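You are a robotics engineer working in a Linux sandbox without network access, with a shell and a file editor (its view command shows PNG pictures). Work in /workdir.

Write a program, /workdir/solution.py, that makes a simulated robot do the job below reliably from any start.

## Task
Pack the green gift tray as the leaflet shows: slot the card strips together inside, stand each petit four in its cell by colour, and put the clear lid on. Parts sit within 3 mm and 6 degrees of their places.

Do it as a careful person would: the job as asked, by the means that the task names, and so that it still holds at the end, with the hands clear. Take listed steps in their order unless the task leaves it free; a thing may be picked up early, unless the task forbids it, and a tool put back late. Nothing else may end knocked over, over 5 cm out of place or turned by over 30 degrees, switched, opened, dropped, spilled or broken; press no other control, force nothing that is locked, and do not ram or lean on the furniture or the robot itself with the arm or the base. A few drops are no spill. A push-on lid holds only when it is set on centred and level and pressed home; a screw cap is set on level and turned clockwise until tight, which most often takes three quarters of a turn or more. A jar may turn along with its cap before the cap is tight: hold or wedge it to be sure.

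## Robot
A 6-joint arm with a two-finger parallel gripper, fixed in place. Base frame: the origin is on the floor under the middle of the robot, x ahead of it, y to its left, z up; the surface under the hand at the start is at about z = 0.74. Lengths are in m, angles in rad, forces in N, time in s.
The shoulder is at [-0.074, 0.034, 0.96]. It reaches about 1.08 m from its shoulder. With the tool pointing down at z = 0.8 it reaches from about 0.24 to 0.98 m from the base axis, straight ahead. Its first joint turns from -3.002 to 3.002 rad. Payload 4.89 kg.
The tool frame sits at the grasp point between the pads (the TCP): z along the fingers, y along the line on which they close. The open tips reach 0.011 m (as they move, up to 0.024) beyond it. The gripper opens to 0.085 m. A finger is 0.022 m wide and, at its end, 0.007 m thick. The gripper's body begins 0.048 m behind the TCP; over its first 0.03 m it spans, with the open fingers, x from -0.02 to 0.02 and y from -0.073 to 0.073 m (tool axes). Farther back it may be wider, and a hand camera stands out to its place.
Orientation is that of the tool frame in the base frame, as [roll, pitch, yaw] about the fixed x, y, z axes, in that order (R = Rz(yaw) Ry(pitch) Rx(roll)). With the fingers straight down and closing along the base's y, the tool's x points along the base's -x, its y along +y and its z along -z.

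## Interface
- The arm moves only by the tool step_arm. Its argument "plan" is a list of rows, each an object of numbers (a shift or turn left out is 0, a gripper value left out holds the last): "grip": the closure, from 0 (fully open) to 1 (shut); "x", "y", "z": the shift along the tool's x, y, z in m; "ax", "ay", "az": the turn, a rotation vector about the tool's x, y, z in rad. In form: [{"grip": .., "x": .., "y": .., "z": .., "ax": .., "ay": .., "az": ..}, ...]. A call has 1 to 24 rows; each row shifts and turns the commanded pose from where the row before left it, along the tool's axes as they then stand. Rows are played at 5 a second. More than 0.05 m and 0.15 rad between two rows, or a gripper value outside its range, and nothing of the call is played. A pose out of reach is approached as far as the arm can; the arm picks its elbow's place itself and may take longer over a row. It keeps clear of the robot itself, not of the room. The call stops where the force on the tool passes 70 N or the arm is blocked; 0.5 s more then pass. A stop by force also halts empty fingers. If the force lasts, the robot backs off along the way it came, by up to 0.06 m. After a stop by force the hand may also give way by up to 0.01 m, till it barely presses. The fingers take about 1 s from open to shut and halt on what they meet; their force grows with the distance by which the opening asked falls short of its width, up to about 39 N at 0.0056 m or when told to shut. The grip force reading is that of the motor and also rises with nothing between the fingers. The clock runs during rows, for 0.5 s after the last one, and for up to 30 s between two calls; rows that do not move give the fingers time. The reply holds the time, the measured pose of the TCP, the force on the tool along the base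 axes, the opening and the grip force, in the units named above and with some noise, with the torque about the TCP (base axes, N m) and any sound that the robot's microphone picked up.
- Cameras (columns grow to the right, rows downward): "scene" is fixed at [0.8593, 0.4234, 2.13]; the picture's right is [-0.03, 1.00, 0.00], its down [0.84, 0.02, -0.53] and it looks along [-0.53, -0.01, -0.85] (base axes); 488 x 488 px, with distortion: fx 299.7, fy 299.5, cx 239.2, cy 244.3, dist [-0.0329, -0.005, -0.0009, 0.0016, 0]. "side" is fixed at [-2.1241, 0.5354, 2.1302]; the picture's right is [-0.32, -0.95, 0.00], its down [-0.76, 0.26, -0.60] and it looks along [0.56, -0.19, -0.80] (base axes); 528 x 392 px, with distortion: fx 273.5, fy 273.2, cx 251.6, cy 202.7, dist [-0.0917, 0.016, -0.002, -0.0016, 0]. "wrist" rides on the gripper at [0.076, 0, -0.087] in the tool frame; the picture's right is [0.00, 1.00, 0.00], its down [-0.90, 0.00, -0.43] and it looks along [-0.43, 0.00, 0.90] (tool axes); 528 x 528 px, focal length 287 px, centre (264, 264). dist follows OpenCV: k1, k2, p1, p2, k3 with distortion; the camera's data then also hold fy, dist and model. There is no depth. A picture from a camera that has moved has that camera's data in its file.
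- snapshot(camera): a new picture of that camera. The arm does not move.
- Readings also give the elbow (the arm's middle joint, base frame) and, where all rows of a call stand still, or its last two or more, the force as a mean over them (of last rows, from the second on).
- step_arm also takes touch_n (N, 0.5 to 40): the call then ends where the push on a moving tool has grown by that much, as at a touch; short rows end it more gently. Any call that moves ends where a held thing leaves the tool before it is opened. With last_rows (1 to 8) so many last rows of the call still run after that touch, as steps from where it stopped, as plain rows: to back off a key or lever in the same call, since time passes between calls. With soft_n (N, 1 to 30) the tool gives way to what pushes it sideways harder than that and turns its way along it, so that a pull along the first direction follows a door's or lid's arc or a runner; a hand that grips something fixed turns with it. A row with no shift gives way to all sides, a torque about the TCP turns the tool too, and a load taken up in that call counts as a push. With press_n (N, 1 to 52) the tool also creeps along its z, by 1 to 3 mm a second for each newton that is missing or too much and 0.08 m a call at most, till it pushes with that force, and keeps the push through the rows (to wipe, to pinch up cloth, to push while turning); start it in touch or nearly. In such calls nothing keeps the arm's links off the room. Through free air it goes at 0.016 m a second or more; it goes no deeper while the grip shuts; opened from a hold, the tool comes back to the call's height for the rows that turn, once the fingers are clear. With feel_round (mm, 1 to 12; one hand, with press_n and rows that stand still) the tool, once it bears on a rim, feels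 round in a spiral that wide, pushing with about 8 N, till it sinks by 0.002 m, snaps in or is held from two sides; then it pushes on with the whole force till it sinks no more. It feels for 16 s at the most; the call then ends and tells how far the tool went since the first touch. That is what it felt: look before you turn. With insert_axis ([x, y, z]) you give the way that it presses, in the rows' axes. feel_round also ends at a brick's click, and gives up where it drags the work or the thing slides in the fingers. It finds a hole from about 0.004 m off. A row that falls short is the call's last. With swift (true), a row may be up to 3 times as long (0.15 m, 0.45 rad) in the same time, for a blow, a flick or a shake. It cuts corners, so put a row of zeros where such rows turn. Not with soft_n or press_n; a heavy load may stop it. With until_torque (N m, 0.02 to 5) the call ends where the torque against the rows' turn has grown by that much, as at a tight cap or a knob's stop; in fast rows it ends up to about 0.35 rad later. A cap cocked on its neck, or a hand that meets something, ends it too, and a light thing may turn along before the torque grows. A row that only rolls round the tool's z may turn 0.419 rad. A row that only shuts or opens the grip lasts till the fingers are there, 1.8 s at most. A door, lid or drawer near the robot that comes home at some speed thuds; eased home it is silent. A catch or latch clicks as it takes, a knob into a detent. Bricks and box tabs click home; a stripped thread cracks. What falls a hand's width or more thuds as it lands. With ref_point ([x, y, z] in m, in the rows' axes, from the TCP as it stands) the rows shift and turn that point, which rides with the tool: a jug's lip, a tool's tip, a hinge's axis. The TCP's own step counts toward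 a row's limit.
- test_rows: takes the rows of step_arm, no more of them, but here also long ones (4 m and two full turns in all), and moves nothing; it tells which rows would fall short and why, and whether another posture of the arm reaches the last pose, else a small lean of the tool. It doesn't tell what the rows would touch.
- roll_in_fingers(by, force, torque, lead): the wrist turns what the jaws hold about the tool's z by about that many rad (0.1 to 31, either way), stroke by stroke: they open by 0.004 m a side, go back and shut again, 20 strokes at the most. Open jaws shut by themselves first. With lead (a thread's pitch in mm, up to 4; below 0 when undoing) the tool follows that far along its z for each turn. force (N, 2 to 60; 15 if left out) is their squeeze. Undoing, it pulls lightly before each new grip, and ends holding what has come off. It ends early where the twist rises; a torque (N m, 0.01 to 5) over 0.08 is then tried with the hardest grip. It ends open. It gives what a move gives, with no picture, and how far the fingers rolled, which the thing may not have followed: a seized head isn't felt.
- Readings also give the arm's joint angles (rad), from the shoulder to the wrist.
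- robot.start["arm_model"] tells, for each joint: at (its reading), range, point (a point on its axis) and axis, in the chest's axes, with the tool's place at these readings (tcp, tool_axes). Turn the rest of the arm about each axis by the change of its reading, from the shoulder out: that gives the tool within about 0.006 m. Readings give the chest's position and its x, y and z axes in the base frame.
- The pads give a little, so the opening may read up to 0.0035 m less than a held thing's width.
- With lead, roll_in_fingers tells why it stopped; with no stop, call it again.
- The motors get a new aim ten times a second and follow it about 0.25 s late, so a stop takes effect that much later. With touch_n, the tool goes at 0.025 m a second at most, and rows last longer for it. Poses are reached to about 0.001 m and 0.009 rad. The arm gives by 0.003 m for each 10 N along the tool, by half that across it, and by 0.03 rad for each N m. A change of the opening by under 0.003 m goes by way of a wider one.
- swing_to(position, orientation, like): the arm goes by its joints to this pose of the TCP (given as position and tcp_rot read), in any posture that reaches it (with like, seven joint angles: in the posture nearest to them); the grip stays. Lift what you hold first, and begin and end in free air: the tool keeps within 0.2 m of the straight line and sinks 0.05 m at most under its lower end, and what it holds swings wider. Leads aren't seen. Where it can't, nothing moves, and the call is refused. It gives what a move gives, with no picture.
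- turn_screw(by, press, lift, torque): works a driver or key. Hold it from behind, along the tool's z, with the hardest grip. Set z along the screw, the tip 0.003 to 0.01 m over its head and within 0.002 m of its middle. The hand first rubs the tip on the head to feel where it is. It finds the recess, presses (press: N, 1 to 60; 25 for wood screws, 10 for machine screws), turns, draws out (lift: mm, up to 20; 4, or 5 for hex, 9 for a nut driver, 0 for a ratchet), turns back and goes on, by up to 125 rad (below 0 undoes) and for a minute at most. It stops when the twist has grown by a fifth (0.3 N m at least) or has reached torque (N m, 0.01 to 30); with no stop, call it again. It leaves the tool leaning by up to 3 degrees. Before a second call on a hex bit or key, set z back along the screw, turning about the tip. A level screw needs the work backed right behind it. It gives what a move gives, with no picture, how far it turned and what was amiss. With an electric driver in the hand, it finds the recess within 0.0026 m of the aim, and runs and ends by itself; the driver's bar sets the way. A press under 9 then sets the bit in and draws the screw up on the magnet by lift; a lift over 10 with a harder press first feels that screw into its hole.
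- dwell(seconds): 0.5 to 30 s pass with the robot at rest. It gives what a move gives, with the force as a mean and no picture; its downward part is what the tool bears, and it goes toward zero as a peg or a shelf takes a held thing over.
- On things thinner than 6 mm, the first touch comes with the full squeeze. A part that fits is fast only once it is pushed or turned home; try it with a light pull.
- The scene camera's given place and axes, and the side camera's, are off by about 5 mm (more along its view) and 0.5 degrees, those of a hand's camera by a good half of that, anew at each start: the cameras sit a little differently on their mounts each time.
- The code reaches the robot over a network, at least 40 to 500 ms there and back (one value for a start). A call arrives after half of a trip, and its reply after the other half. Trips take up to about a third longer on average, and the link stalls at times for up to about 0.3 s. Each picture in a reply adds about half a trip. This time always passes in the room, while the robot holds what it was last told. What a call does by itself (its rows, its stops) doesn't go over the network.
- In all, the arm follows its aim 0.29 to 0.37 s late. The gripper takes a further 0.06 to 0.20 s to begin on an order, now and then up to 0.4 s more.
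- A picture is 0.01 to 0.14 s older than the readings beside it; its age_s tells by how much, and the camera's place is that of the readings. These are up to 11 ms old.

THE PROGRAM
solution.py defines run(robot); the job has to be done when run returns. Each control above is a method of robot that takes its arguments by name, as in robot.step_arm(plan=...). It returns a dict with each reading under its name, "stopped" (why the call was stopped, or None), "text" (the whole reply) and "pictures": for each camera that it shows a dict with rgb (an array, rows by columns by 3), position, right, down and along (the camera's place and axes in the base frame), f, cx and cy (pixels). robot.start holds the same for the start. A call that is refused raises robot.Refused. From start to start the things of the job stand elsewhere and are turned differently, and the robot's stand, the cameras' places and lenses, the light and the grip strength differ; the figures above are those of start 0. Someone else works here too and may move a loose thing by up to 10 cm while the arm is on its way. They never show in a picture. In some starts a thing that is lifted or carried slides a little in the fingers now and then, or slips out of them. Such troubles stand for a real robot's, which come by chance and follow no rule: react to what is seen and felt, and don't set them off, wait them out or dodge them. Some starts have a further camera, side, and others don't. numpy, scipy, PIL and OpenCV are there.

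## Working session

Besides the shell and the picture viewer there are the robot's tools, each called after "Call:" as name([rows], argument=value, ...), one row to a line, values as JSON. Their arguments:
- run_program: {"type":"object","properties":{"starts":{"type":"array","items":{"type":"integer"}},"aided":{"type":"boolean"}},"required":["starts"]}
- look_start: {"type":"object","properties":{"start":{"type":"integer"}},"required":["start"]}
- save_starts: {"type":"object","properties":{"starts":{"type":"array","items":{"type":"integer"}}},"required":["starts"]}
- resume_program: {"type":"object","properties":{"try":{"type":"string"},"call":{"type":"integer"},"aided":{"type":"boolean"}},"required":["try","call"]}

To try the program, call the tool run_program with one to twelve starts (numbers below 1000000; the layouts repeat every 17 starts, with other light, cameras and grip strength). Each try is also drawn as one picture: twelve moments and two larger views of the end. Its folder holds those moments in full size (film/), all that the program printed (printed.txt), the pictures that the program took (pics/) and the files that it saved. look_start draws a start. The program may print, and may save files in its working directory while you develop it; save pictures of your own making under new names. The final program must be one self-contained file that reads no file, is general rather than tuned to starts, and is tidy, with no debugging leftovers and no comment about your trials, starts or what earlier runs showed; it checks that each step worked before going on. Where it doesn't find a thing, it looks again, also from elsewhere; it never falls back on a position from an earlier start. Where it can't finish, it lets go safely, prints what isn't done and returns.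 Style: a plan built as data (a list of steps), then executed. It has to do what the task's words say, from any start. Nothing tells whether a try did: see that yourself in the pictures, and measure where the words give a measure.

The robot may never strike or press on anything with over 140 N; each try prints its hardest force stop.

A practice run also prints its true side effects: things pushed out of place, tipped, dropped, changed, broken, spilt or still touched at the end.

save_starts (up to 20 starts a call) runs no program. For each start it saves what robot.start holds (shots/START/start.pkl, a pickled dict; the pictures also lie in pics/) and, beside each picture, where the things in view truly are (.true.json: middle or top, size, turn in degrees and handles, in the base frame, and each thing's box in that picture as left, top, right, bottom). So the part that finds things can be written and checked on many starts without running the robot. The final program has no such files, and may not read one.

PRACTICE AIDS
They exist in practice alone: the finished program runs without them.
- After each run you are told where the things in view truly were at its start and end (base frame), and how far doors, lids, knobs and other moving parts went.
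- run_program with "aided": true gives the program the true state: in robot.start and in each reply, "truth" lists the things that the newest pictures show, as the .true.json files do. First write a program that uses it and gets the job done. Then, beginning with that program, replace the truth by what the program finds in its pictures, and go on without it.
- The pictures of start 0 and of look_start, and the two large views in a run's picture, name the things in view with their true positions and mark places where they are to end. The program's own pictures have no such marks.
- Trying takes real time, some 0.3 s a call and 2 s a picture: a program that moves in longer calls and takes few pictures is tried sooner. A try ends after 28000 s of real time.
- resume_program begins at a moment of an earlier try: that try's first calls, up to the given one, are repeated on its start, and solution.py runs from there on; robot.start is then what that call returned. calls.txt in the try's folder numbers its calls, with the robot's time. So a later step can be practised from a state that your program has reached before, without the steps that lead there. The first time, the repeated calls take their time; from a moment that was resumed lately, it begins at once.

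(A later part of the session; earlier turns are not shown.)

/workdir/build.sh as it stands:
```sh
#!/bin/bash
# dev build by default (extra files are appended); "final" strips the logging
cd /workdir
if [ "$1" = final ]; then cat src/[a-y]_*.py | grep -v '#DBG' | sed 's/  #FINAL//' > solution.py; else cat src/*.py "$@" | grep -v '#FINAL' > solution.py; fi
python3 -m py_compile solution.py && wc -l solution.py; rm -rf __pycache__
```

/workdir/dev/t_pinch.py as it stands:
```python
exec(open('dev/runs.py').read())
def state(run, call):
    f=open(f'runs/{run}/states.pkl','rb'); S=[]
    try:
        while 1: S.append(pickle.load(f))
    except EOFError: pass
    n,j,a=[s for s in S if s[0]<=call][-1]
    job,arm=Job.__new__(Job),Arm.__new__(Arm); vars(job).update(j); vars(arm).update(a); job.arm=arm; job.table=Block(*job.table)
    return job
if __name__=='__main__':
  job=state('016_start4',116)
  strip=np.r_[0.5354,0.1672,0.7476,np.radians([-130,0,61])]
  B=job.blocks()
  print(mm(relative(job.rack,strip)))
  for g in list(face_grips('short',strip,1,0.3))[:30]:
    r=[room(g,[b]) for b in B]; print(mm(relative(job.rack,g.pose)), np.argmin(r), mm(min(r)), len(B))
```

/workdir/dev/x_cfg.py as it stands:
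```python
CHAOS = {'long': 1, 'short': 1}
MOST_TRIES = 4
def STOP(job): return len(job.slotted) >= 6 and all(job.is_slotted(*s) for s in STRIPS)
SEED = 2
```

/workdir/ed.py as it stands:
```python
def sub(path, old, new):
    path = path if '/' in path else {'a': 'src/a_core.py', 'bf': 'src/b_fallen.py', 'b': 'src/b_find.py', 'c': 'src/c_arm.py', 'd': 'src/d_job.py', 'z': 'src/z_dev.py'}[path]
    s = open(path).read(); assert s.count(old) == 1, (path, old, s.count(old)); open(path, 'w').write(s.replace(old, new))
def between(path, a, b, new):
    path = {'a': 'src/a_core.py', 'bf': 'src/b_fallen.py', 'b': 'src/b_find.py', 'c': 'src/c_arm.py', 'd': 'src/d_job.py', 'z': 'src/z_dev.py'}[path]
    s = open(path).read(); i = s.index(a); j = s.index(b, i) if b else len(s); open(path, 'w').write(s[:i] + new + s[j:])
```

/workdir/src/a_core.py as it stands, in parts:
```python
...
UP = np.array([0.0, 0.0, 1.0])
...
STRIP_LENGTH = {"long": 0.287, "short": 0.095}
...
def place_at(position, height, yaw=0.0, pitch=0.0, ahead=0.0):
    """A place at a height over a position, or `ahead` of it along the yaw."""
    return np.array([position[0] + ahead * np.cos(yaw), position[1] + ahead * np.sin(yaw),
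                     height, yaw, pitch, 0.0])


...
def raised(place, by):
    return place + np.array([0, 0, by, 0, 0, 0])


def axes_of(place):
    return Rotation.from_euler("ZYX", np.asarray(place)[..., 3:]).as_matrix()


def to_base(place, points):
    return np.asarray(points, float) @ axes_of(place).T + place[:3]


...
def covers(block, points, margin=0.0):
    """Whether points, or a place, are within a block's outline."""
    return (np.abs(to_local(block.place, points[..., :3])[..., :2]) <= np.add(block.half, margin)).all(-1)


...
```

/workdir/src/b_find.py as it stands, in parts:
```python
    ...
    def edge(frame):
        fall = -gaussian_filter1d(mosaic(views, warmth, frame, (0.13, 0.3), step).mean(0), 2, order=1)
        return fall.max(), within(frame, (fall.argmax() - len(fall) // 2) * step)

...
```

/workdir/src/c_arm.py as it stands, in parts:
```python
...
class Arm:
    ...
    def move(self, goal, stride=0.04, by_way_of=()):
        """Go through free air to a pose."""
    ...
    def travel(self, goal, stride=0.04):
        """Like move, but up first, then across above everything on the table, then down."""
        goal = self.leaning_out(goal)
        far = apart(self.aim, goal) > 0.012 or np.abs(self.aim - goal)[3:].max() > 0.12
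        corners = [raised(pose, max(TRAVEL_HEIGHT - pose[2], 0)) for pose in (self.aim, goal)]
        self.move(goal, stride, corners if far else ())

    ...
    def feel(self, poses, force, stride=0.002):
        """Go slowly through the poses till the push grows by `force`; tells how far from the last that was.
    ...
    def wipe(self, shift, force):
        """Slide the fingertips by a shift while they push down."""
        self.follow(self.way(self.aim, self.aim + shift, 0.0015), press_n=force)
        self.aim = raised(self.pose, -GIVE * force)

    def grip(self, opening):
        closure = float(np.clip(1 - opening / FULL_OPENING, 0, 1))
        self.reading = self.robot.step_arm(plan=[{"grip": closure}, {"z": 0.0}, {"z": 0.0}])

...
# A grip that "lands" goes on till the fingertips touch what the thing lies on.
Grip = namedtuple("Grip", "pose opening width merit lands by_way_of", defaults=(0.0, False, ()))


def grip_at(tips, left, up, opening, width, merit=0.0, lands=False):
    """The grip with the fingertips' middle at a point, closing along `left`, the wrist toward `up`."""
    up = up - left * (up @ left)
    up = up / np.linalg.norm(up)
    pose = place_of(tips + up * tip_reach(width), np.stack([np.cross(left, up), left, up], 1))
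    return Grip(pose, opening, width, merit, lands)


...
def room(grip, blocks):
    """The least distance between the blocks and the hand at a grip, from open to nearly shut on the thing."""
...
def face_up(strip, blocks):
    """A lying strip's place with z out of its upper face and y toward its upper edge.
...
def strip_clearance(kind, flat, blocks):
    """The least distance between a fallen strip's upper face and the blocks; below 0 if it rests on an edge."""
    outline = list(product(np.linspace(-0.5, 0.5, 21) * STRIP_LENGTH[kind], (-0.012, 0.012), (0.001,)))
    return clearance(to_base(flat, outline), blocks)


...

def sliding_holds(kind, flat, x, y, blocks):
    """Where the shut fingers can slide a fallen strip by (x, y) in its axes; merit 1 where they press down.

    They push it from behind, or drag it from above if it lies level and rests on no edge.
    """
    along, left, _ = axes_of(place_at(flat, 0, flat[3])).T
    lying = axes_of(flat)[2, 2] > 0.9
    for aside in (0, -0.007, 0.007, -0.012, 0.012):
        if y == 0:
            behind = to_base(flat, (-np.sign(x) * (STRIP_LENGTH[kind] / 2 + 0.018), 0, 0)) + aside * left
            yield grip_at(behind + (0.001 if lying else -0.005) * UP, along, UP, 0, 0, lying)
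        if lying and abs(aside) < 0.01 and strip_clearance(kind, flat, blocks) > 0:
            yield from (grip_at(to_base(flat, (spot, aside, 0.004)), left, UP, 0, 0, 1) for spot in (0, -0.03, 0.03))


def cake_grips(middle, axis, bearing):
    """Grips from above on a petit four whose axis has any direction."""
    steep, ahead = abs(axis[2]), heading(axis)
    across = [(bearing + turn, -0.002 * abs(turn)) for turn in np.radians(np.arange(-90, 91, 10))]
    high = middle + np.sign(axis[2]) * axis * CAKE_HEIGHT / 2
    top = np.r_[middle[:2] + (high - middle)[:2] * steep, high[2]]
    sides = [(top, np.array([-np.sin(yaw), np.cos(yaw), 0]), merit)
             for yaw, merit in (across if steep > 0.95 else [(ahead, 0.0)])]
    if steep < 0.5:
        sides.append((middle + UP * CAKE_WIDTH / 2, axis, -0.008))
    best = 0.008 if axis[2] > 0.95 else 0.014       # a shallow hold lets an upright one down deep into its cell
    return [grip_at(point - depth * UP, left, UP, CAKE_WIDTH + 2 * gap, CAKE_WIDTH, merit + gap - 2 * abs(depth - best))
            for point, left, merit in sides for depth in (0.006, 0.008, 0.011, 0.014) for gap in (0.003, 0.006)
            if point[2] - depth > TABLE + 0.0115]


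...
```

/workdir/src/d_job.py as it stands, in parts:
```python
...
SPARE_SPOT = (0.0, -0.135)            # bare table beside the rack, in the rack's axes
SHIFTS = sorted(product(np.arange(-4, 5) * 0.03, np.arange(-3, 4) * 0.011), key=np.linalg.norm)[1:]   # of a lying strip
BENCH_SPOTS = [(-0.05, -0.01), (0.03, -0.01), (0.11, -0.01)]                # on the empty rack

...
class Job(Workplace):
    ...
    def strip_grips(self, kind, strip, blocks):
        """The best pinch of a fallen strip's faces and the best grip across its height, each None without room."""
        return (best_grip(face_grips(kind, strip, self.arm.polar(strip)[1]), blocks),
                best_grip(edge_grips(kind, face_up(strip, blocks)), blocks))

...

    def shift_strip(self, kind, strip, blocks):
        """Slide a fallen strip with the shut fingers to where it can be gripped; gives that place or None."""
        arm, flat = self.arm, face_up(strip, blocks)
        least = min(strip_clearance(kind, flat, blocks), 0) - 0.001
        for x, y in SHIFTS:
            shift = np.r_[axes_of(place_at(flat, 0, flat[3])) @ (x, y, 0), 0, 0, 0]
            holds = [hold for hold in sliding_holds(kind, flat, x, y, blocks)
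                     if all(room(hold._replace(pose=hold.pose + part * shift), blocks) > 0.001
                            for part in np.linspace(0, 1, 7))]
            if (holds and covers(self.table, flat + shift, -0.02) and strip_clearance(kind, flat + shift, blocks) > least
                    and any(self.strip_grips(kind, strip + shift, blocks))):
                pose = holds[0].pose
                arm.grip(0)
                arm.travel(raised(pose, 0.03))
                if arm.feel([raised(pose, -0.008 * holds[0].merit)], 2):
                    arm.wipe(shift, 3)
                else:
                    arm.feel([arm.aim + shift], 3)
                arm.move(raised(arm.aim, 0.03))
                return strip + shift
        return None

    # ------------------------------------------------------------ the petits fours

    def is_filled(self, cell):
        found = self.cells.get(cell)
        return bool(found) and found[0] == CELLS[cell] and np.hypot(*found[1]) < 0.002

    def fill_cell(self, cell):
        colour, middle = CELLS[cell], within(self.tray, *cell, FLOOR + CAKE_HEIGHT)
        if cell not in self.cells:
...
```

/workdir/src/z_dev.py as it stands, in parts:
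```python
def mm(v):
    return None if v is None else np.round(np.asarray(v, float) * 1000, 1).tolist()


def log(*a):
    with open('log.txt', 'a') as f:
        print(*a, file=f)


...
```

```bash
cd /workdir && cat > /tmp/e1.py <<'EOF'
from ed import *
between('c','def sliding_holds','def cake_grips','''def sliding_poses(kind, flat, x, y, blocks):
    """Poses from which the shut fingers can slide a fallen strip by (x, y) in its axes, and how far below to feel.

    They push it from behind, or drag it from above if it lies level and rests on no edge.
    """
    along, left, _ = axes_of(place_at(flat, 0, flat[3])).T
    lying = axes_of(flat)[2, 2] > 0.9
    for aside in (0, -0.007, 0.007, -0.012, 0.012):
        if y == 0:
            behind = to_base(flat, (-np.sign(x) * (STRIP_LENGTH[kind] / 2 + 0.018), 0, 0)) + aside * left
            yield grip_at(behind + (0.001 if lying else -0.005) * UP, along, UP, 0, 0).pose, 0.008 * lying
        if lying and abs(aside) < 0.01 and strip_clearance(kind, flat, blocks) > 0:
            for spot in (0, -0.03, 0.03):
                yield grip_at(to_base(flat, (spot, aside, 0.004)), left, UP, 0, 0).pose, 0.008


def slides(kind, flat, blocks, table):
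    """The shifts of a fallen strip for which there is room, shortest first, each with its sliding pose."""
    least = min(strip_clearance(kind, flat, blocks), 0) - 0.001
    for x, y in SHIFTS:
        shift = np.r_[axes_of(place_at(flat, 0, flat[3])) @ (x, y, 0), 0, 0, 0]
        if covers(table, flat + shift, -0.02) and strip_clearance(kind, flat + shift, blocks) > least:
            for pose, below in sliding_poses(kind, flat, x, y, blocks):
                if all(room(Grip(pose + part * shift, 0, 0), blocks) > 0.001 for part in np.linspace(0, 1, 7)):
                    yield shift, pose, below
                    break


''')
between('d','    def shift_strip','    # ------------------------------------------------------------ the petits','''    def shift_strip(self, kind, strip, blocks):
        """Slide a fallen strip to where it can be gripped, else as far as it goes; gives that place or None."""
        arm, shift = self.arm, None
        for shift, pose, below in slides(kind, face_up(strip, blocks), blocks, self.table):
            if any(self.strip_grips(kind, strip + shift, blocks)):
                break
        if shift is None:
            return None
        log('shift', mm(shift[:2]), below)  #DBG
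        arm.grip(0)
        arm.travel(raised(pose, 0.03))
        if arm.feel([raised(pose, -below)], 2):
            arm.wipe(shift, 3)
        else:
            arm.feel([arm.aim + shift], 3)
        arm.move(raised(arm.aim, 0.03))
        return strip + shift

''')
sub('d','''SHIFTS = sorted(product(np.arange(-4, 5) * 0.03, np.arange(-3, 4) * 0.011), key=np.linalg.norm)[1:]   # of a lying strip
''','')
sub('c','''Grip = namedtuple("Grip", "pose opening width merit lands by_way_of", defaults=(0.0, False, ()))
''','''Grip = namedtuple("Grip", "pose opening width merit lands by_way_of", defaults=(0.0, False, ()))
# The shifts worth trying for a fallen strip that cannot be gripped where it is: along it and across it.
SHIFTS = sorted(product(np.arange(-6, 7) * 0.02, np.arange(-3, 4) * 0.011), key=np.linalg.norm)[1:]
''')
EOF
python3 /tmp/e1.py; ./build.sh; sed -i '/^job=state/,$d' dev/t_d.py; python3 dev/t_d.py
```

```text
1835 solution.py
035_start12 150 in tray [158.5, -112.9, 0.3] pinch None across ([28.6, -23.3, -0.8], 2.0) 0.3
035_start12 150 in tray [162.0, -89.8, 2.7] pinch None across ([-10.9, 21.4, -0.0], 1.4) 0.2
035_start14 128 in tray [151.2, -43.2, 12.6] pinch ([-36.0, -4.1, 29.7, 0.0, 0.0, 200.0], 14.4, 0.4) across None 0.3
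035_start16 440 in tray [152.7, -14.2, 13.3] pinch None across None 0.2
   travel [670.9, 414.2, 803.4, -802.9, 0.0, 0.0]
   feel [[670.9, 414.2, 773.4, -802.9, 0.0, 0.0]]
   feel [[-14.4, -13.9, 0.0, 0.0, 0.0, 0.0]]
   goal [-20.0, 0.0] 0.3
035_start11 222 in tray [415.4, -193.8, 7.5] pinch ([-36.0, -11.9, 26.9, 0.0, 0.0, 600.0], 17.0, 2.7) across None 0.4
035_start13 168 in tray [399.5, -75.9, 8.5] pinch ([-132.0, -11.2, 24.4, 0.0, 0.0, 600.0], 18.6, 2.5) across None 1.1
035_start13 60 in tray [213.6, 37.2, 29.4] pinch ([75.4, -10.5, -21.9, 0.0, 0.0, 2541.6], 20.3, 3.0) across ([-31.1, -23.6, 0.0], 6.6) 0.5
035_start13 60 in tray [407.1, -78.9, 3.3] pinch None across None 0.6
   travel [686.9, 148.7, 799.0, 872.7, 0.0, 0.0]
   feel [[686.9, 148.7, 761.0, 872.7, 0.0, 0.0]]
   feel [[16.9, -14.1, 0.0, 0.0, 0.0, 0.0]]
   goal [0.0, 22.0] 3.2
034_start8 312 in tray [159.2, 6.1, 4.4] pinch None across None 0.4
   travel [570.3, 315.4, 796.0, -767.9, 0.0, 0.0]
   feel [[570.3, 315.4, 758.0, -767.9, 0.0, 0.0]]
   feel [[13.9, 14.4, 0.0, 0.0, 0.0, 0.0]]
   goal [20.0, 0.0] 0.8
```

```bash
cd /workdir && cp -r src dev/src_v5 && ./build.sh dev/x_cfg.py dev/x_chaos.py
```

```text
1872 solution.py
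```

Call:
run_program(starts=[11,12,13,14,16], aided=true)

```text
start 11: the program ran to its end; ended at 1465 s after 598 calls; force stops 0; side effects: none; picture: runs/036_start11/film.png
truly, at the start (base frame, m): green gift tray middle [0.383, 0.599, 0.752], turned -45.0 degrees; long card strip middle [0.59, 0.302, 0.759], turned 57.0 degrees; short card strip middle [0.448, 0.312, 0.759], turned 57.0 degrees; short card strip middle [0.481, 0.29, 0.759], turned 57.0 degrees; short card strip middle [0.514, 0.268, 0.759], turned 57.0 degrees; short card strip middle [0.524, 0.429, 0.759], turned 57.0 degrees; short card strip middle [0.558, 0.407, 0.759], turned 57.0 degrees; brown chocolate petit four middle [-0.004, 0.714, 0.761], turned 57.0 degrees; pink raspberry petit four middle [0.029, 0.613, 0.757], turned -156.0 degrees; green pistachio petit four middle [0.055, 0.553, 0.757], turned 165.0 degrees; brown chocolate petit four middle [0.053, 0.76, 0.761], turned -45.0 degrees; pink raspberry petit four middle [0.082, 0.71, 0.761], turned -59.0 degrees; green pistachio petit four middle [0.148, 0.664, 0.761], turned -60.0 degrees; green pistachio petit four middle [0.18, 0.718, 0.761], turned -45.0 degrees; pink raspberry petit four middle [0.138, 0.76, 0.761], turned -45.0 degrees; brown chocolate petit four middle [0.019, 0.928, 0.757], turned -7.0 degrees
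truly, at the end (base frame, m): green gift tray middle [0.393, 0.601, 0.752], turned -45.0 degrees; long card strip middle [0.393, 0.601, 0.757], turned 135.0 degrees; short card strip middle [0.325, 0.669, 0.757], turned 45.0 degrees; short card strip middle [0.359, 0.635, 0.757], turned 45.0 degrees; short card strip middle [0.393, 0.601, 0.757], turned 44.0 degrees; short card strip middle [0.427, 0.566, 0.757], turned 44.0 degrees; short card strip middle [0.46, 0.533, 0.757], turned 44.0 degrees; brown chocolate petit four middle [-0.004, 0.714, 0.761], turned 57.0 degrees; pink raspberry petit four middle [0.029, 0.613, 0.757], turned -156.0 degrees; green pistachio petit four middle [0.055, 0.553, 0.757], turned 165.0 degrees; brown chocolate petit four middle [0.053, 0.76, 0.761], turned -45.0 degrees; pink raspberry petit four middle [0.082, 0.71, 0.761], turned -59.0 degrees; green pistachio petit four middle [0.148, 0.664, 0.761], turned -60.0 degrees; green pistachio petit four middle [0.18, 0.718, 0.761], turned -45.0 degrees; pink raspberry petit four middle [0.138, 0.76, 0.761], turned -45.0 degrees; brown chocolate petit four middle [0.019, 0.928, 0.757], turned -7.0 degrees
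tries {'slot in the long strip at 0 mm': 3, 'slot in the short strip at -96 mm': 4, 'slot in the short strip at -48 mm': 2, 'slot in the short strip at 0 mm': 2, 'slot in the short strip at 48 mm': 4, 'slot in the short strip at 96 mm': 2}

start 12: the program ran to its end; ended at 1891 s after 706 calls; force stops 0; side effects: none; picture: runs/036_start12/film.png
truly, at the start (base frame, m): green gift tray middle [0.343, 0.482, 0.752], turned -42.0 degrees; long card strip middle [0.559, 0.211, 0.759], turned 47.0 degrees; short card strip middle [0.419, 0.245, 0.759], turned 47.0 degrees; short card strip middle [0.449, 0.218, 0.759], turned 47.0 degrees; short card strip middle [0.515, 0.348, 0.759], turned 47.0 degrees; short card strip middle [0.544, 0.32, 0.759], turned 47.0 degrees; brown chocolate petit four middle [-0.056, 0.714, 0.757], turned -77.0 degrees; pink raspberry petit four middle [0.012, 0.528, 0.757], turned 87.0 degrees; green pistachio petit four middle [0.073, 0.556, 0.761], turned 125.0 degrees; brown chocolate petit four middle [0.053, 0.689, 0.761], turned -45.0 degrees; pink raspberry petit four middle [0.095, 0.647, 0.761], turned -45.0 degrees; green pistachio petit four middle [0.138, 0.605, 0.761], turned -45.0 degrees; green pistachio petit four middle [0.18, 0.647, 0.761], turned -45.0 degrees; pink raspberry petit four middle [0.138, 0.689, 0.761], turned -45.0 degrees; brown chocolate petit four middle [0.089, 0.876, 0.757], turned 58.0 degrees; green pistachio petit four middle [0.223, 0.689, 0.761], turned -45.0 degrees
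truly, at the end (base frame, m): green gift tray middle [0.354, 0.485, 0.752], turned -42.0 degrees; long card strip middle [0.354, 0.485, 0.757], turned 138.0 degrees; short card strip middle [0.282, 0.548, 0.757], turned 49.0 degrees; short card strip middle [0.318, 0.516, 0.757], turned -131.0 degrees; short card strip middle [0.354, 0.484, 0.757], turned 48.0 degrees; short card strip middle [0.39, 0.453, 0.757], turned -132.0 degrees; short card strip middle [0.425, 0.421, 0.757], turned 48.0 degrees; brown chocolate petit four middle [-0.056, 0.714, 0.757], turned -77.0 degrees; pink raspberry petit four middle [0.012, 0.528, 0.757], turned 87.0 degrees; green pistachio petit four middle [0.073, 0.556, 0.761], turned 125.0 degrees; brown chocolate petit four middle [0.053, 0.689, 0.761], turned -45.0 degrees; pink raspberry petit four middle [0.095, 0.647, 0.761], turned -45.0 degrees; green pistachio petit four middle [0.138, 0.605, 0.761], turned -45.0 degrees; green pistachio petit four middle [0.18, 0.647, 0.761], turned -45.0 degrees; pink raspberry petit four middle [0.138, 0.689, 0.761], turned -45.0 degrees; brown chocolate petit four middle [0.089, 0.876, 0.757], turned 58.0 degrees
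tries {'slot in the long strip at 0 mm': 4, 'slot in the short strip at -96 mm': 2, 'slot in the short strip at -48 mm': 2, 'slot in the short strip at 0 mm': 2, 'slot in the short strip at 48 mm': 3, 'slot in the short strip at 96 mm': 2}

start 13: the program ran to its end; ended at 854 s after 321 calls; force stops 0; side effects: none; picture: runs/036_start13/film.png
truly, at the start (base frame, m): green gift tray middle [0.464, 0.498, 0.752], turned 134.0 degrees; long card strip middle [0.696, 0.215, 0.759], turned 51.0 degrees; short card strip middle [0.555, 0.24, 0.759], turned 51.0 degrees; short card strip middle [0.586, 0.214, 0.759], turned 51.0 degrees; short card strip middle [0.617, 0.189, 0.759], turned 51.0 degrees; short card strip middle [0.643, 0.348, 0.759], turned 51.0 degrees; short card strip middle [0.674, 0.323, 0.759], turned 51.0 degrees; brown chocolate petit four middle [0.088, 0.605, 0.757], turned 126.0 degrees; pink raspberry petit four middle [0.173, 0.595, 0.761], turned 148.0 degrees; green pistachio petit four middle [0.237, 0.562, 0.761], turned -45.0 degrees; brown chocolate petit four middle [0.126, 0.832, 0.757], turned 158.0 degrees; pink raspberry petit four middle [0.237, 0.647, 0.761], turned -45.0 degrees; green pistachio petit four middle [0.279, 0.605, 0.761], turned -45.0 degrees; green pistachio petit four middle [0.322, 0.647, 0.761], turned -45.0 degrees; pink raspberry petit four middle [0.279, 0.689, 0.761], turned -45.0 degrees; brown chocolate petit four middle [0.237, 0.732, 0.761], turned -45.0 degrees
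truly, at the end (base frame, m): green gift tray middle [0.464, 0.497, 0.752], turned 134.0 degrees; long card strip middle [0.464, 0.496, 0.757], turned -46.0 degrees; short card strip middle [0.749, 0.171, 0.753], turned 51.0 degrees; short card strip middle [0.585, 0.216, 0.759], turned 50.0 degrees; short card strip middle [0.615, 0.19, 0.759], turned 50.0 degrees; short card strip middle [0.644, 0.348, 0.759], turned 50.0 degrees; short card strip middle [0.673, 0.324, 0.759], turned 50.0 degrees; brown chocolate petit four middle [0.088, 0.605, 0.757], turned 126.0 degrees; pink raspberry petit four middle [0.173, 0.595, 0.761], turned 148.0 degrees; green pistachio petit four middle [0.237, 0.562, 0.761], turned -45.0 degrees; brown chocolate petit four middle [0.126, 0.832, 0.757], turned 158.0 degrees; pink raspberry petit four middle [0.237, 0.647, 0.761], turned -45.0 degrees; green pistachio petit four middle [0.279, 0.605, 0.761], turned -45.0 degrees; green pistachio petit four middle [0.322, 0.647, 0.761], turned -45.0 degrees; pink raspberry petit four middle [0.279, 0.689, 0.761], turned -45.0 degrees; brown chocolate petit four middle [0.237, 0.732, 0.761], turned -45.0 degrees
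Not done: slot in the short strip at -96 mm; slot in the short strip at -48 mm; slot in the short strip at 0 m
tries {'slot in the long strip at 0 mm': 2, 'slot in the short strip at -96 mm': 4}

start 14: the program ran to its end; ended at 329 s after 134 calls; force stops 0; side effects: none; picture: runs/036_start14/film.png
truly, at the start (base frame, m): green gift tray middle [0.505, 0.588, 0.752], turned -55.0 degrees; long card strip middle [0.704, 0.28, 0.759], turned 36.0 degrees; short card strip middle [0.574, 0.34, 0.759], turned 36.0 degrees; short card strip middle [0.598, 0.308, 0.759], turned 36.0 degrees; short card strip middle [0.621, 0.275, 0.759], turned 36.0 degrees; short card strip middle [0.688, 0.422, 0.759], turned 36.0 degrees; short card strip middle [0.711, 0.39, 0.759], turned 36.0 degrees; brown chocolate petit four middle [0.099, 0.808, 0.757], turned -91.0 degrees; pink raspberry petit four middle [0.194, 0.675, 0.761], turned -45.0 degrees; green pistachio petit four middle [0.207, 0.56, 0.757], turned 2.0 degrees; brown chocolate petit four middle [0.19, 0.783, 0.761], turned -13.0 degrees; pink raspberry petit four middle [0.237, 0.718, 0.761], turned -45.0 degrees; green pistachio petit four middle [0.279, 0.675, 0.761], turned -45.0 degrees; green pistachio petit four middle [0.322, 0.718, 0.761], turned -45.0 degrees; pink raspberry petit four middle [0.279, 0.76, 0.761], turned -45.0 degrees; brown chocolate petit four middle [0.179, 0.932, 0.757], turned -123.0 degrees
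truly, at the end (base frame, m): green gift tray middle [0.505, 0.588, 0.752], turned -55.0 degrees; long card strip middle [0.709, 0.306, 0.755], turned 33.0 degrees; short card strip middle [0.574, 0.341, 0.759], turned 36.0 degrees; short card strip middle [0.599, 0.308, 0.759], turned 36.0 degrees; short card strip middle [0.621, 0.277, 0.759], turned 36.0 degrees; short card strip middle [0.688, 0.423, 0.759], turned 36.0 degrees; short card strip middle [0.711, 0.39, 0.759], turned 36.0 degrees; brown chocolate petit four middle [0.099, 0.808, 0.757], turned -91.0 degrees; pink raspberry petit four middle [0.194, 0.675, 0.761], turned -45.0 degrees; green pistachio petit four middle [0.207, 0.56, 0.757], turned 2.0 degrees; brown chocolate petit four middle [0.19, 0.783, 0.761], turned -13.0 degrees; pink raspberry petit four middle [0.237, 0.718, 0.761], turned -45.0 degrees; green pistachio petit four middle [0.279, 0.675, 0.761], turned -45.0 degrees; green pistachio petit four middle [0.322, 0.718, 0.761], turned -45.0 degrees; pink raspberry petit four middle [0.279, 0.76, 0.761], turned -45.0 degrees; brown chocolate petit four middle [0.179, 0.932, 0.757], turned -123.0 degrees
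Not done: slot in the long strip at 0 mm; slot in the short strip at -96 mm; slot in the short strip at -48 mm
tries {'slot in the long strip at 0 mm': 4}

start 16: the program ran to its end; ended at 860 s after 310 calls; force stops 0; side effects: none; picture: runs/036_start16/film.png
truly, at the start (base frame, m): green gift tray middle [0.463, 0.456, 0.752], turned -45.0 degrees; long card strip middle [0.702, 0.178, 0.759], turned 61.0 degrees; short card strip middle [0.558, 0.176, 0.759], turned 61.0 degrees; short card strip middle [0.593, 0.157, 0.759], turned 61.0 degrees; short card strip middle [0.629, 0.138, 0.759], turned 61.0 degrees; short card strip middle [0.625, 0.299, 0.759], turned 61.0 degrees; short card strip middle [0.66, 0.28, 0.759], turned 61.0 degrees; brown chocolate petit four middle [0.054, 0.685, 0.757], turned 41.0 degrees; pink raspberry petit four middle [0.085, 0.547, 0.757], turned 131.0 degrees; green pistachio petit four middle [0.133, 0.489, 0.757], turned -89.0 degrees; brown chocolate petit four middle [0.125, 0.835, 0.757], turned 100.0 degrees; pink raspberry petit four middle [0.22, 0.599, 0.761], turned -45.0 degrees; green pistachio petit four middle [0.262, 0.556, 0.761], turned -45.0 degrees; green pistachio petit four middle [0.305, 0.599, 0.761], turned -45.0 degrees; pink raspberry petit four middle [0.262, 0.641, 0.761], turned -45.0 degrees; brown chocolate petit four middle [0.134, 0.733, 0.757], turned 23.0 degrees
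truly, at the end (base frame, m): green gift tray middle [0.465, 0.461, 0.752], turned -44.0 degrees; long card strip middle [0.465, 0.46, 0.757], turned -44.0 degrees; short card strip middle [0.661, 0.037, 0.741], turned 61.0 degrees; short card strip middle [0.593, 0.158, 0.759], turned 61.0 degrees; short card strip middle [0.628, 0.139, 0.759], turned 61.0 degrees; short card strip middle [0.625, 0.3, 0.759], turned 61.0 degrees; short card strip middle [0.66, 0.281, 0.759], turned 61.0 degrees; brown chocolate petit four middle [0.054, 0.685, 0.757], turned 41.0 degrees; pink raspberry petit four middle [0.085, 0.547, 0.757], turned 131.0 degrees; green pistachio petit four middle [0.133, 0.489, 0.757], turned -89.0 degrees; brown chocolate petit four middle [0.125, 0.835, 0.757], turned 100.0 degrees; pink raspberry petit four middle [0.22, 0.599, 0.761], turned -45.0 degrees; green pistachio petit four middle [0.262, 0.556, 0.761], turned -45.0 degrees; green pistachio petit four middle [0.305, 0.599, 0.761], turned -45.0 degrees; pink raspberry petit four middle [0.262, 0.641, 0.761], turned -45.0 degrees; brown chocolate petit four middle [0.134, 0.733, 0.757], turned 23.0 degrees
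Not done: slot in the short strip at -96 mm; slot in the short strip at -48 mm; slot in the short strip at 0 m
tries {'slot in the long strip at 0 mm': 4, 'slot in the short strip at -96 mm': 4}
```

```bash
cd /workdir; cat sl.sh; for s in 13 14 16; do echo == $s; grep -E 'CHAOS|TROUBLE|^fit|^take|^shift|====|set_down|short_of' runs/036_start$s/log.txt | cut -c1-170 | tail -42; done
```

```text
#!/bin/bash
# short log
grep -v '^  #\|^  feel\|^fit_\|^slots\|^tray\|^inspect\|^  line\|^mount\|^offset\|^survey\|^  level\|^ring\|^in hand' runs/$1/log.txt | cut -c1-${3:-125} | tail -${2:-40}
== 13
fit_tray 0.93 78 159
==== slot in the short strip at -96 mm
fit_rack 1.0
fit_end 0.83 0.3
take short [571.2, 260.3, 780.5, 886.0, 0.0, 0.0] 0.014 left 0.0
CHAOS drop short row 10 of 19
TROUBLE stopped: the held thing left the tool
==== tidy
==== slot in the short strip at -96 mm
fit_rack 1.0
fit_lid 1.0 124
fit_tray 0.88 80 144
fit 3 short [483.5, 433.7, 769.5] [48.0, -6.0, -92.0] up [-0.74, 0.68, -0.03] 0.169151461835214
fit 3 short [483.4, 433.3, 768.0] [47.0, -6.0, -93.0] up [-0.73, 0.68, -0.04] 0.15524046716324216
take short [486.4, 438.1, 792.3, 834.0, -231.2, -45.5] 0.036 left 0.0
set_down 1.4
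fit 3 short [627.6, 85.7, 747.9] [-129.0, 1.0, 59.0] up [-0.67, 0.53, 0.51] 0.16720236032603095
take short [591.4, 68.1, 771.2, 890.6, -18.6, -433.0] 0.016952497313765247 left 0.0
set_down 0.2
TROUBLE the fingers did not get the short one
==== tidy
==== slot in the short strip at -96 mm
fit_rack 1.0
fit_lid 1.0 124
fit_tray 0.93 82 155
fit 3 short [740.2, 177.3, 740.7] [-130.0, -1.0, 91.0] up [-0.77, 0.64, -0.01] 0.2133728060443152
fit 3 short [740.2, 177.2, 741.2] [-130.0, 0.0, 91.0] up [-0.77, 0.64, -0.02] 0.21561453177331927
take short [745.4, 183.5, 764.6, 881.3, -119.4, 0.0] 0.036 left 2.6
TROUBLE stopped in row 5: the held thing left the tool; the commanded pose is now the measured one
==== tidy
==== slot in the short strip at -96 mm
fit_rack 1.0
fit_lid 1.0 124
fit_tray 0.95 85 159
fit 3 short [746.1, 171.4, 741.5] [51.0, -0.0, -91.0] up [-0.78, 0.62, -0.02] 0.21235109598665367
fit 3 short [745.7, 171.1, 741.0] [52.0, -1.0, -90.0] up [-0.79, 0.62, -0.0] 0.2121250626025911
take short [750.7, 177.6, 764.6, 905.3, -119.4, 0.0] 0.036 left 2.3
set_down -0.2
fit 3 short [626.5, 89.6, 748.6] [51.0, -1.0, -56.0] up [-0.65, 0.52, 0.56] 0.15521835322251257
take short [591.3, 71.3, 772.8, 881.5, -22.3, -374.4] 0.016952497313765247 left 0.0
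set_down 0.6
TROUBLE stopped in row 7: the held thing left the tool; the commanded pose is now the measured one
== 14
==== find the parts and check the camera
fit_tray 0.81 77 130
==== slot in the long strip at 0 mm
fit_rack 1.0
fit_end 0.91 0.6
take long [660.7, 248.6, 780.5, 627.9, 0.0, 0.0] 0.014 left 0.0
CHAOS drop long row 5 of 21
TROUBLE stopped: the held thing left the tool
==== tidy
==== slot in the long strip at 0 mm
fit_rack 0.96
fit_lid 1.0 124
fit_tray 0.96 92 153
fit 3 long [707.8, 302.0, 757.9] [-151.0, 0.0, -73.0] up [0.46, -0.84, 0.29] 0.19257005089862853
fit 3 long [708.6, 301.6, 758.4] [29.0, -0.0, 85.0] up [0.48, -0.87, 0.09] 0.18225931217609712
take long [701.4, 297.6, 778.6, -2632.9, -119.4, 0.0] 0.036 left 2.6
TROUBLE the fingers did not get the long one
==== tidy
==== slot in the long strip at 0 mm
fit_rack 0.96
fit_lid 1.0 124
fit_tray 0.9 86 145
fit 3 long [709.7, 301.2, 757.4] [-150.0, 0.0, -81.0] up [0.49, -0.86, 0.15] 0.1937622133654305
fit 3 long [711.5, 301.9, 757.3] [30.0, 0.0, 87.0] up [0.5, -0.87, 0.06] 0.18668564524895256
take long [704.4, 297.8, 778.6, -2622.0, -119.4, 0.0] 0.036 left 2.6
TROUBLE stopped in row 4: the held thing left the tool; the commanded pose is now the measured one
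==== tidy
==== slot in the long strip at 0 mm
fit_rack 0.97
fit_lid 1.0 124
fit_tray 0.94 93 148
fit 3 long [706.6, 308.7, 758.0] [32.0, 0.0, 87.0] up [0.53, -0.85, 0.05] 0.1792686007362576
fit 3 long [706.1, 309.0, 758.1] [32.0, 0.0, 83.0] up [0.52, -0.84, 0.13] 0.1821107944585897
take long [699.1, 304.7, 778.6, -2586.5, -119.4, 0.0] 0.036 left 2.5
TROUBLE the fingers did not get the long one
== 16
fit_end 0.9 0.6
short_of -0.3
fit_tray 0.91 76 157
==== slot in the short strip at -96 mm
fit_rack 1.0
fit_end 0.85 0.3
take short [570.9, 200.8, 780.5, 1069.8, 0.0, 0.0] 0.014 left 0.0
CHAOS drop short row 15 of 19
TROUBLE stopped: the held thing left the tool
==== tidy
==== slot in the short strip at -96 mm
fit_rack 1.0
fit_lid 1.0 124
fit_tray 0.86 81 139
fit 3 short [425.0, 490.4, 771.6] [48.0, -6.0, -96.0] up [-0.73, 0.68, -0.11] 0.1729310635070369
fit 3 short [425.4, 489.8, 769.9] [47.0, -7.0, -93.0] up [-0.73, 0.68, -0.06] 0.15342683960334105
take short [417.0, 482.7, 792.4, 819.0, 3.2, -56.3] 0.036 left 0.0
set_down -0.4
fit 3 short [658.5, 37.4, 747.8] [61.0, -0.0, -61.0] up [-0.77, 0.42, 0.48] 0.1755604060843885
take short [625.4, 14.2, 770.9, 1070.5, -6.8, -472.9] 0.016952497313765247 left 0.0
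TROUBLE the fingers did not get the short one
==== tidy
==== slot in the short strip at -96 mm
fit_rack 1.0
fit_lid 1.0 124
fit_tray 0.91 75 159
fit 3 short [663.3, 33.9, 740.8] [59.0, -0.0, -90.0] up [-0.85, 0.52, -0.0] 0.21358838026929403
fit 3 short [663.8, 34.1, 741.4] [58.0, -1.0, -88.0] up [-0.85, 0.52, 0.03] 0.21453454451400852
take short [650.1, 11.8, 764.6, 1018.4, 119.4, 0.0] 0.036 left 2.1
set_down -0.6
fit 3 short [656.9, 39.7, 749.5] [-118.0, 0.0, 54.0] up [-0.71, 0.38, 0.59] 0.16074286308648109
take short [628.2, 14.3, 772.8, 1073.7, -4.3, -339.7] 0.018646424733950354 left 0.0
TROUBLE the fingers did not get the short one
==== tidy
==== slot in the short strip at -96 mm
fit_rack 0.96
fit_lid 1.0 124
fit_tray 0.93 83 154
fit 3 short [655.5, 40.5, 750.5] [-119.0, 0.0, 55.0] up [-0.72, 0.39, 0.57] 0.15084757415973268
fit 3 short [655.7, 40.2, 750.2] [-118.0, 1.0, 50.0] up [-0.67, 0.36, 0.65] 0.1577196308106346
take short [629.8, 13.0, 772.0, 1074.0, -9.2, -265.1] 0.02034035215413546 left 0.0
TROUBLE the fingers did not get the short one
```

```bash
cd /workdir && awk '/^take short \[591.4/{p=1} p{print} /TROUBLE/{if(p)exit}' runs/036_start13/log.txt | cut -c1-200; echo; awk '/^take short \[591.3/{p=1} p{print} /TROUBLE/{if(p)exit}' runs/036_start13/log.txt | cut -c1-200; echo;  awk '/^take short \[745.4/{p=1} p{print} /TROUBLE/{if(p)exit}' runs/036_start13/log.txt | cut -c1-200; echo; grep -B4 -A4 '^take short \[62[589]' runs/036_start16/log.txt | cut -c1-200
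```

```text
take short [591.4, 68.1, 771.2, 890.6, -18.6, -433.0] 0.016952497313765247 left 0.0
  #222 t594.4 n3  [589.7, 68.2, 773.2] [-2.705, 0.016, -2.257] F [0.0, -1.1, 3.7] T [-0.08, -0.08, -0.05] w 0.0035 28.5 mean force: [0.08, -0.16, 2.81]
  #223 t596.7 n7  [589.5, 68.3, 792.0] [-2.71, 0.016, -2.257] F [-0.1, -0.1, -0.5] T [0.0, 0.0, 0.0] w 0.0018 26.5 mean force: [-0.26, -0.29, -0.16]
  #224 t600.4 n14  [725.0, 141.0, 806.9] [3.138, 0.0, -2.262] F [0.0, -0.6, 0.4] T [0.01, -0.01, 0.02] w 0.0018 26.7 mean force: [0.21, -0.29, -0.24]
  #225 t603.7 n17 {'touch_n': 2} [725.8, 141.2, 786.8] [3.138, 0.0, -2.262] F [0.0, 1.1, 0.3] T [-0.02, -0.01, -0.02] w 0.0018 26.8 stopped in row 13: the force on the tool changed by as much as was a
set_down 0.2
  #226 t605.8 n3  [725.7, 141.3, 786.7] [3.138, -0.002, -2.262] F [0.0, 0.3, 0.7] T [-0.01, -0.02, 0.02] w 0.0059 0.1 mean force: [-0.07, -0.07, -0.11]
  #227 t609.3 n13  [765.6, 190.9, 774.3] [3.138, 0.0, -2.262] F [0.3, -0.7, 0.3] T [-0.02, 0.0, -0.03] w 0.0059 0.1 mean force: [0.18, -0.15, -0.05]
  #228 t611.1 n3  [765.6, 190.9, 774.3] [3.138, 0.0, -2.262] F [0.3, 0.0, -0.3] T [-0.02, 0.01, 0.0] w 0.0001 25.3 mean force: [-0.05, -0.33, -0.15]
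  #229 t612.8 n3  [765.6, 190.9, 774.3] [3.138, 0.0, -2.262] F [-0.3, -1.1, 0.3] T [-0.02, -0.01, -0.01] w 0.014 0.2 mean force: [0.1, -0.03, 0.16]
TROUBLE the fingers did not get the short one

take short [591.3, 71.3, 772.8, 881.5, -22.3, -374.4] 0.016952497313765247 left 0.0
  #312 t831.0 n3  [592.3, 70.8, 774.9] [-2.761, 0.021, -2.271] F [1.0, -0.8, 4.5] T [-0.13, -0.08, -0.05] w 0.0041 29.1 mean force: [0.73, -0.63, 3.3]
  #313 t833.3 n7  [591.3, 71.0, 792.4] [-2.768, 0.021, -2.269] F [0.0, 0.2, -0.1] T [0.0, 0.01, -0.02] w 0.0022 26.6 mean force: [-0.05, -0.03, -0.18]
  #314 t836.9 n14  [726.3, 142.9, 805.8] [-3.135, -0.009, -2.265] F [0.1, -0.2, 1.2] T [0.02, -0.04, -0.02] w 0.0022 26.1 mean force: [0.36, -0.34, -0.29]
  #315 t840.1 n17 {'touch_n': 2} [725.8, 142.6, 786.4] [-3.136, -0.009, -2.266] F [-0.1, -0.3, 0.7] T [0.04, -0.01, -0.01] w 0.0022 26.5 stopped in row 12: the force on the tool changed by as much as 
set_down 0.6
  #316 t842.2 n3  [725.8, 142.6, 786.3] [-3.136, -0.007, -2.266] F [-0.5, 0.4, -0.1] T [0.02, -0.02, -0.01] w 0.0063 0.2 mean force: [0.03, 0.07, 0.13]
  #317 t845.7 n13  [764.9, 190.7, 774.5] [-3.135, 0.0, -2.258] F [0.1, -0.1, -0.1] T [-0.01, 0.0, 0.01] w 0.0063 0.1 mean force: [0.28, 0.32, 0.18]
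  #318 t847.6 n3  [764.9, 190.7, 774.7] [-3.135, 0.0, -2.258] F [-0.7, 0.1, -0.1] T [-0.02, 0.04, 0.03] w 0.002 26.9 mean force: [-0.15, 0.08, 0.11]
  #319 t849.6 n24  [757.3, 213.0, 850.0] [-3.14, 0.005, -2.268] F [-0.3, 0.2, -0.3] T [-0.07, -0.02, 0.02] w 0.0002 26.0 stopped in row 7: the held thing left the tool; the commanded pose is now the m
TROUBLE stopped in row 7: the held thing left the tool; the commanded pose is now the measured one

take short [745.4, 183.5, 764.6, 881.3, -119.4, 0.0] 0.036 left 2.6
  #260 t693.0 n3  [744.2, 182.6, 764.0] [3.141, 0.119, -2.27] F [1.1, -1.0, 2.6] T [-0.07, -0.04, -0.05] w 0.0368 1.0 mean force: [0.76, -0.96, 2.3]
  #261 t695.0 n3  [743.9, 182.6, 765.1] [3.141, 0.117, -2.27] F [-0.1, 0.6, 4.6] T [-0.04, 0.06, -0.04] w 0.0251 32.0 mean force: [0.05, -0.33, 4.63]
  #262 t696.6 n7  [743.9, 182.3, 773.2] [3.141, 0.117, -2.27] F [-0.3, 0.1, 0.1] T [-0.05, 0.04, -0.01] w 0.0002 25.6 stopped in row 5: the held thing left the tool; the commanded pose is now the meas
TROUBLE stopped in row 5: the held thing left the tool; the commanded pose is now the measured one

  #221 t614.7 n24  [619.2, 23.8, 850.4] [-2.738, 0.009, -2.519] F [-0.9, -0.5, -1.1] T [0.02, -0.04, -0.04] w 0.0164 0.1 
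  #222 t617.5 n9  [611.3, 18.8, 795.4] [-2.667, 0.007, -2.077] F [1.1, -1.3, 0.2] T [0.04, 0.01, 0.0] w 0.0164 0.1 mean force: [0.29, -0.39, -0.15]
  #223 t620.1 n8 {'touch_n': 2.5} [622.5, 13.4, 771.1] [-2.668, 0.007, -2.077] F [-0.9, -0.5, -0.2] T [0.0, 0.03, 0.0] w 0.0164 0.1 
  feel [-2.9, -0.8, 0.2, -5.9, -0.2, -0.7]
take short [625.4, 14.2, 770.9, 1070.5, -6.8, -472.9] 0.016952497313765247 left 0.0
  #224 t622.1 n3  [622.5, 13.5, 771.1] [-2.668, 0.007, -2.077] F [0.0, 0.1, 0.1] T [-0.01, -0.04, -0.04] w 0.0001 19.4 mean force: [-0.03, 0.12, 0.05]
  #225 t624.1 n3  [622.5, 13.5, 771.1] [-2.668, 0.007, -2.077] F [0.0, -0.5, 0.5] T [-0.01, 0.01, 0.03] w 0.0169 0.1 mean force: [0.04, -0.1, 0.04]
TROUBLE the fingers did not get the short one
==== tidy
--
  #272 t757.8 n24  [624.3, 22.3, 849.7] [-2.835, 0.005, -2.415] F [0.1, -0.3, 0.0] T [0.03, 0.0, 0.0] w 0.0183 0.0 
  #273 t760.5 n8  [618.7, 17.4, 798.7] [-2.799, 0.005, -2.072] F [-0.1, 0.4, -0.6] T [0.0, 0.03, 0.0] w 0.0183 0.0 mean force: [0.14, -0.1, -0.01]
  #274 t763.1 n8 {'touch_n': 2.5} [627.3, 12.7, 772.6] [-2.799, 0.005, -2.072] F [-0.7, 0.2, 0.3] T [0.01, 0.0, -0.03] w 0.0183 0.0 
  feel [-0.9, -1.6, -0.2, -4.2, -0.7, -2.9]
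take short [628.2, 14.3, 772.8, 1073.7, -4.3, -339.7] 0.018646424733950354 left 0.0
  #275 t765.2 n3  [628.1, 12.4, 774.8] [-2.791, 0.005, -2.072] F [0.8, -1.0, 5.3] T [-0.09, -0.15, -0.07] w 0.0049 21.1 mean force: [1.27, -0.74, 3.62]
  #276 t767.5 n3  [628.2, 12.4, 774.7] [-2.793, 0.007, -2.073] F [0.4, 0.3, 0.1] T [0.0, -0.01, -0.01] w 0.0188 0.1 mean force: [0.08, -0.24, 0.61]
TROUBLE the fingers did not get the short one
==== tidy
--
  #304 t845.4 n24  [627.3, 21.2, 850.1] [-2.906, 0.007, -2.414] F [0.6, -0.3, -0.6] T [-0.02, 0.0, 0.02] w 0.0202 0.1 
  #305 t848.0 n8  [621.9, 16.8, 799.1] [-2.875, 0.01, -2.072] F [0.3, -0.9, -0.2] T [-0.02, -0.02, -0.01] w 0.0202 0.0 mean force: [0.31, -0.28, -0.23]
  #306 t850.6 n8 {'touch_n': 2.5} [628.9, 13.3, 771.8] [-2.875, 0.01, -2.072] F [0.0, 0.0, -0.3] T [0.01, -0.01, 0.02] w 0.0202 0.1 
  feel [-0.9, 0.3, -0.2, -4.4, -0.8, -1.4]
take short [629.8, 13.0, 772.0, 1074.0, -9.2, -265.1] 0.02034035215413546 left 0.0
  #307 t852.6 n3  [630.4, 12.6, 775.4] [-2.862, 0.012, -2.071] F [3.7, -1.8, 7.8] T [-0.13, -0.21, -0.02] w 0.0048 20.6 mean force: [2.05, -1.21, 4.95]
  #308 t855.5 n3  [630.9, 12.1, 778.0] [-2.857, 0.01, -2.072] F [0.6, -1.3, 0.5] T [0.0, -0.01, -0.02] w 0.0201 0.1 mean force: [-0.15, -0.15, 0.08]
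TROUBLE the fingers did not get the short one
  #309 t857.4 n3  [630.9, 12.2, 777.9] [-2.857, 0.01, -2.072] F [0.4, 1.1, 0.4] T [0.01, 0.08, -0.02] w 0.0298 0.0 mean force: [-0.08, -0.12, 0.04]
```

```bash
cd /workdir && grep -B5 -A4 '^take long \[[67]0[14]\|^take long \[699' runs/036_start14/log.txt | cut -c1-200; cat pv.py | head -30
```

```text
slots 0.004 -0.09
fit 3 long [708.6, 301.6, 758.4] [29.0, -0.0, 85.0] up [0.48, -0.87, 0.09] 0.18225931217609712
  #61 t138.3 n3  [710.6, 323.9, 931.3] [3.14, -0.009, 1.477] F [-0.1, 0.3, -0.4] T [0.04, 0.01, -0.02] w 0.0364 0.1 mean force: [0.16, 0.24, -0.28]
  #62 t141.9 n13  [704.9, 302.2, 803.4] [-3.135, 0.119, 0.625] F [0.1, 0.9, -1.2] T [0.0, 0.0, -0.03] w 0.0364 0.1 mean force: [0.33, -0.01, -0.39]
  #63 t146.0 n15 {'touch_n': 2.5} [702.2, 298.4, 778.1] [-3.135, 0.119, 0.623] F [0.4, -0.2, 0.2] T [-0.01, 0.0, 0.03] w 0.0364 0.0 stopped in row 15: the force on the tool changed by as much as was a
take long [701.4, 297.6, 778.6, -2632.9, -119.4, 0.0] 0.036 left 2.6
  #64 t147.4 n3  [702.2, 298.4, 778.0] [-3.137, 0.117, 0.623] F [-0.5, 0.9, 2.8] T [-0.05, -0.04, 0.0] w 0.0364 0.1 mean force: [-0.63, 0.09, 2.52]
  #65 t149.1 n3  [702.7, 299.4, 780.7] [-3.136, 0.115, 0.623] F [-2.0, -0.5, 7.8] T [0.06, 0.01, -0.02] w 0.0 22.3 mean force: [-1.52, -0.37, 6.76]
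  #66 t151.9 n3  [702.8, 299.4, 781.0] [-3.136, 0.117, 0.623] F [0.8, -0.7, 0.6] T [0.03, 0.0, 0.01] w 0.0362 0.0 mean force: [-0.03, 0.12, 0.24]
TROUBLE the fingers did not get the long one
--
slots 0.772 0.06
fit 3 long [711.5, 301.9, 757.3] [30.0, 0.0, 87.0] up [0.5, -0.87, 0.06] 0.18668564524895256
  #94 t225.8 n3  [712.8, 321.5, 928.6] [3.141, 0.0, 1.475] F [-0.3, 0.1, 0.4] T [0.0, 0.03, 0.04] w 0.0354 0.0 mean force: [0.13, -0.09, -0.13]
  #95 t229.2 n13  [708.5, 301.9, 802.8] [-3.138, 0.115, 0.621] F [-0.8, 0.0, 0.4] T [-0.01, 0.04, 0.0] w 0.0354 0.0 mean force: [0.35, -0.05, -0.23]
  #96 t232.7 n15 {'touch_n': 2.5} [706.8, 299.2, 777.9] [-3.14, 0.115, 0.621] F [-0.1, 0.9, 0.9] T [0.01, -0.01, -0.03] w 0.0354 0.0 stopped in row 14: the force on the tool changed by as much as was 
take long [704.4, 297.8, 778.6, -2622.0, -119.4, 0.0] 0.036 left 2.6
  #97 t234.1 n3  [706.8, 299.2, 777.8] [-3.14, 0.115, 0.62] F [-0.5, 0.4, 2.1] T [-0.03, -0.05, 0.0] w 0.0354 0.1 mean force: [-0.77, 0.24, 2.59]
  #98 t236.0 n3  [706.9, 299.0, 779.3] [-3.14, 0.113, 0.618] F [-0.5, -1.2, 7.6] T [0.05, 0.02, -0.18] w 0.0256 31.0 mean force: [0.17, -0.58, 4.23]
  #99 t237.4 n7  [705.4, 298.5, 785.7] [-3.14, 0.115, 0.621] F [-0.1, 0.5, 1.1] T [0.02, -0.04, -0.01] w 0.0 25.7 stopped in row 4: the held thing left the tool; the commanded pose is now the measured
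TROUBLE stopped in row 4: the held thing left the tool; the commanded pose is now the measured one
--
slots 0.557 0.13
fit 3 long [706.1, 309.0, 758.1] [32.0, 0.0, 83.0] up [0.52, -0.84, 0.13] 0.1821107944585897
  #127 t312.3 n3  [708.6, 329.2, 928.4] [3.141, 0.001, 1.489] F [0.5, 0.3, -0.7] T [0.02, 0.03, -0.02] w 0.0364 0.0 mean force: [-0.01, 0.18, 0.02]
  #128 t315.7 n13  [701.0, 306.0, 803.1] [3.14, 0.119, 0.632] F [0.6, 0.1, -0.9] T [-0.02, 0.02, 0.0] w 0.0364 0.2 mean force: [0.11, 0.05, -0.43]
  #129 t319.3 n15 {'touch_n': 2.5} [699.9, 305.4, 778.0] [3.14, 0.119, 0.632] F [0.0, 0.3, 0.6] T [0.02, -0.02, 0.03] w 0.0364 0.0 stopped in row 15: the force on the tool changed by as much as was as
take long [699.1, 304.7, 778.6, -2586.5, -119.4, 0.0] 0.036 left 2.5
  #130 t320.7 n3  [699.6, 304.8, 777.9] [-3.142, 0.117, 0.632] F [0.9, 1.7, 2.9] T [0.06, -0.03, 0.02] w 0.0364 0.3 mean force: [0.3, 1.51, 2.3]
  #131 t322.6 n3  [699.8, 304.4, 780.5] [3.141, 0.111, 0.63] F [-0.7, -0.1, 9.1] T [0.0, -0.04, 0.0] w 0.0004 22.0 mean force: [-0.31, 0.18, 6.51]
  #132 t325.2 n3  [699.8, 304.4, 780.8] [-3.14, 0.115, 0.632] F [0.2, 0.7, -0.5] T [0.0, 0.02, -0.01] w 0.0362 0.1 mean force: [0.01, -0.03, 0.46]
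TROUBLE the fingers did not get the long one
#!/usr/bin/env python3
# pv.py cols size run:call run:call-call ...   (pictures by call number) -> v/a.png
import sys,glob,re,cv2,numpy as np
def pics(run):
    F=sorted(glob.glob(f'runs/{run}/pics/*_wrist.png'),key=lambda f:int(f.split('/')[-1].split('_')[0]))[1:]
    N=[int(n) for n in re.findall(r'#(\d+) pic',open(f'runs/{run}/log.txt').read())]
    return dict(zip(N,F[len(F)-len(N):] if len(F)>=len(N) else F))
if __name__=='__main__':
  cols,size=int(sys.argv[1]),int(sys.argv[2]); ims=[]; run=None
  for a in sys.argv[3:]:
    if ':' in a: run,a=a.split(':')
    lo,hi=(list(map(int,a.split('-')))*2)[:2]
    for n,f in pics(run).items():
        if lo<=n<=hi:
            im=cv2.resize(cv2.imread(f),(size,size),interpolation=cv2.INTER_AREA if size<528 else cv2.INTER_CUBIC); cv2.putText(im,f'{run.split("start")[1]}:{n}',(4,16),0,0.55,(0,255,255),2); ims.append(im)
  while len(ims)%cols: ims.append(np.zeros_like(ims[0]))
  cv2.imwrite('v/a.png',np.vstack([np.hstack(ims[i:i+cols]) for i in range(0,len(ims),cols)]))
```

```bash
cd /workdir && ./pv.py 3 528 036_start16:216-220 036_start14:56-60
```

```text
(no output)
```

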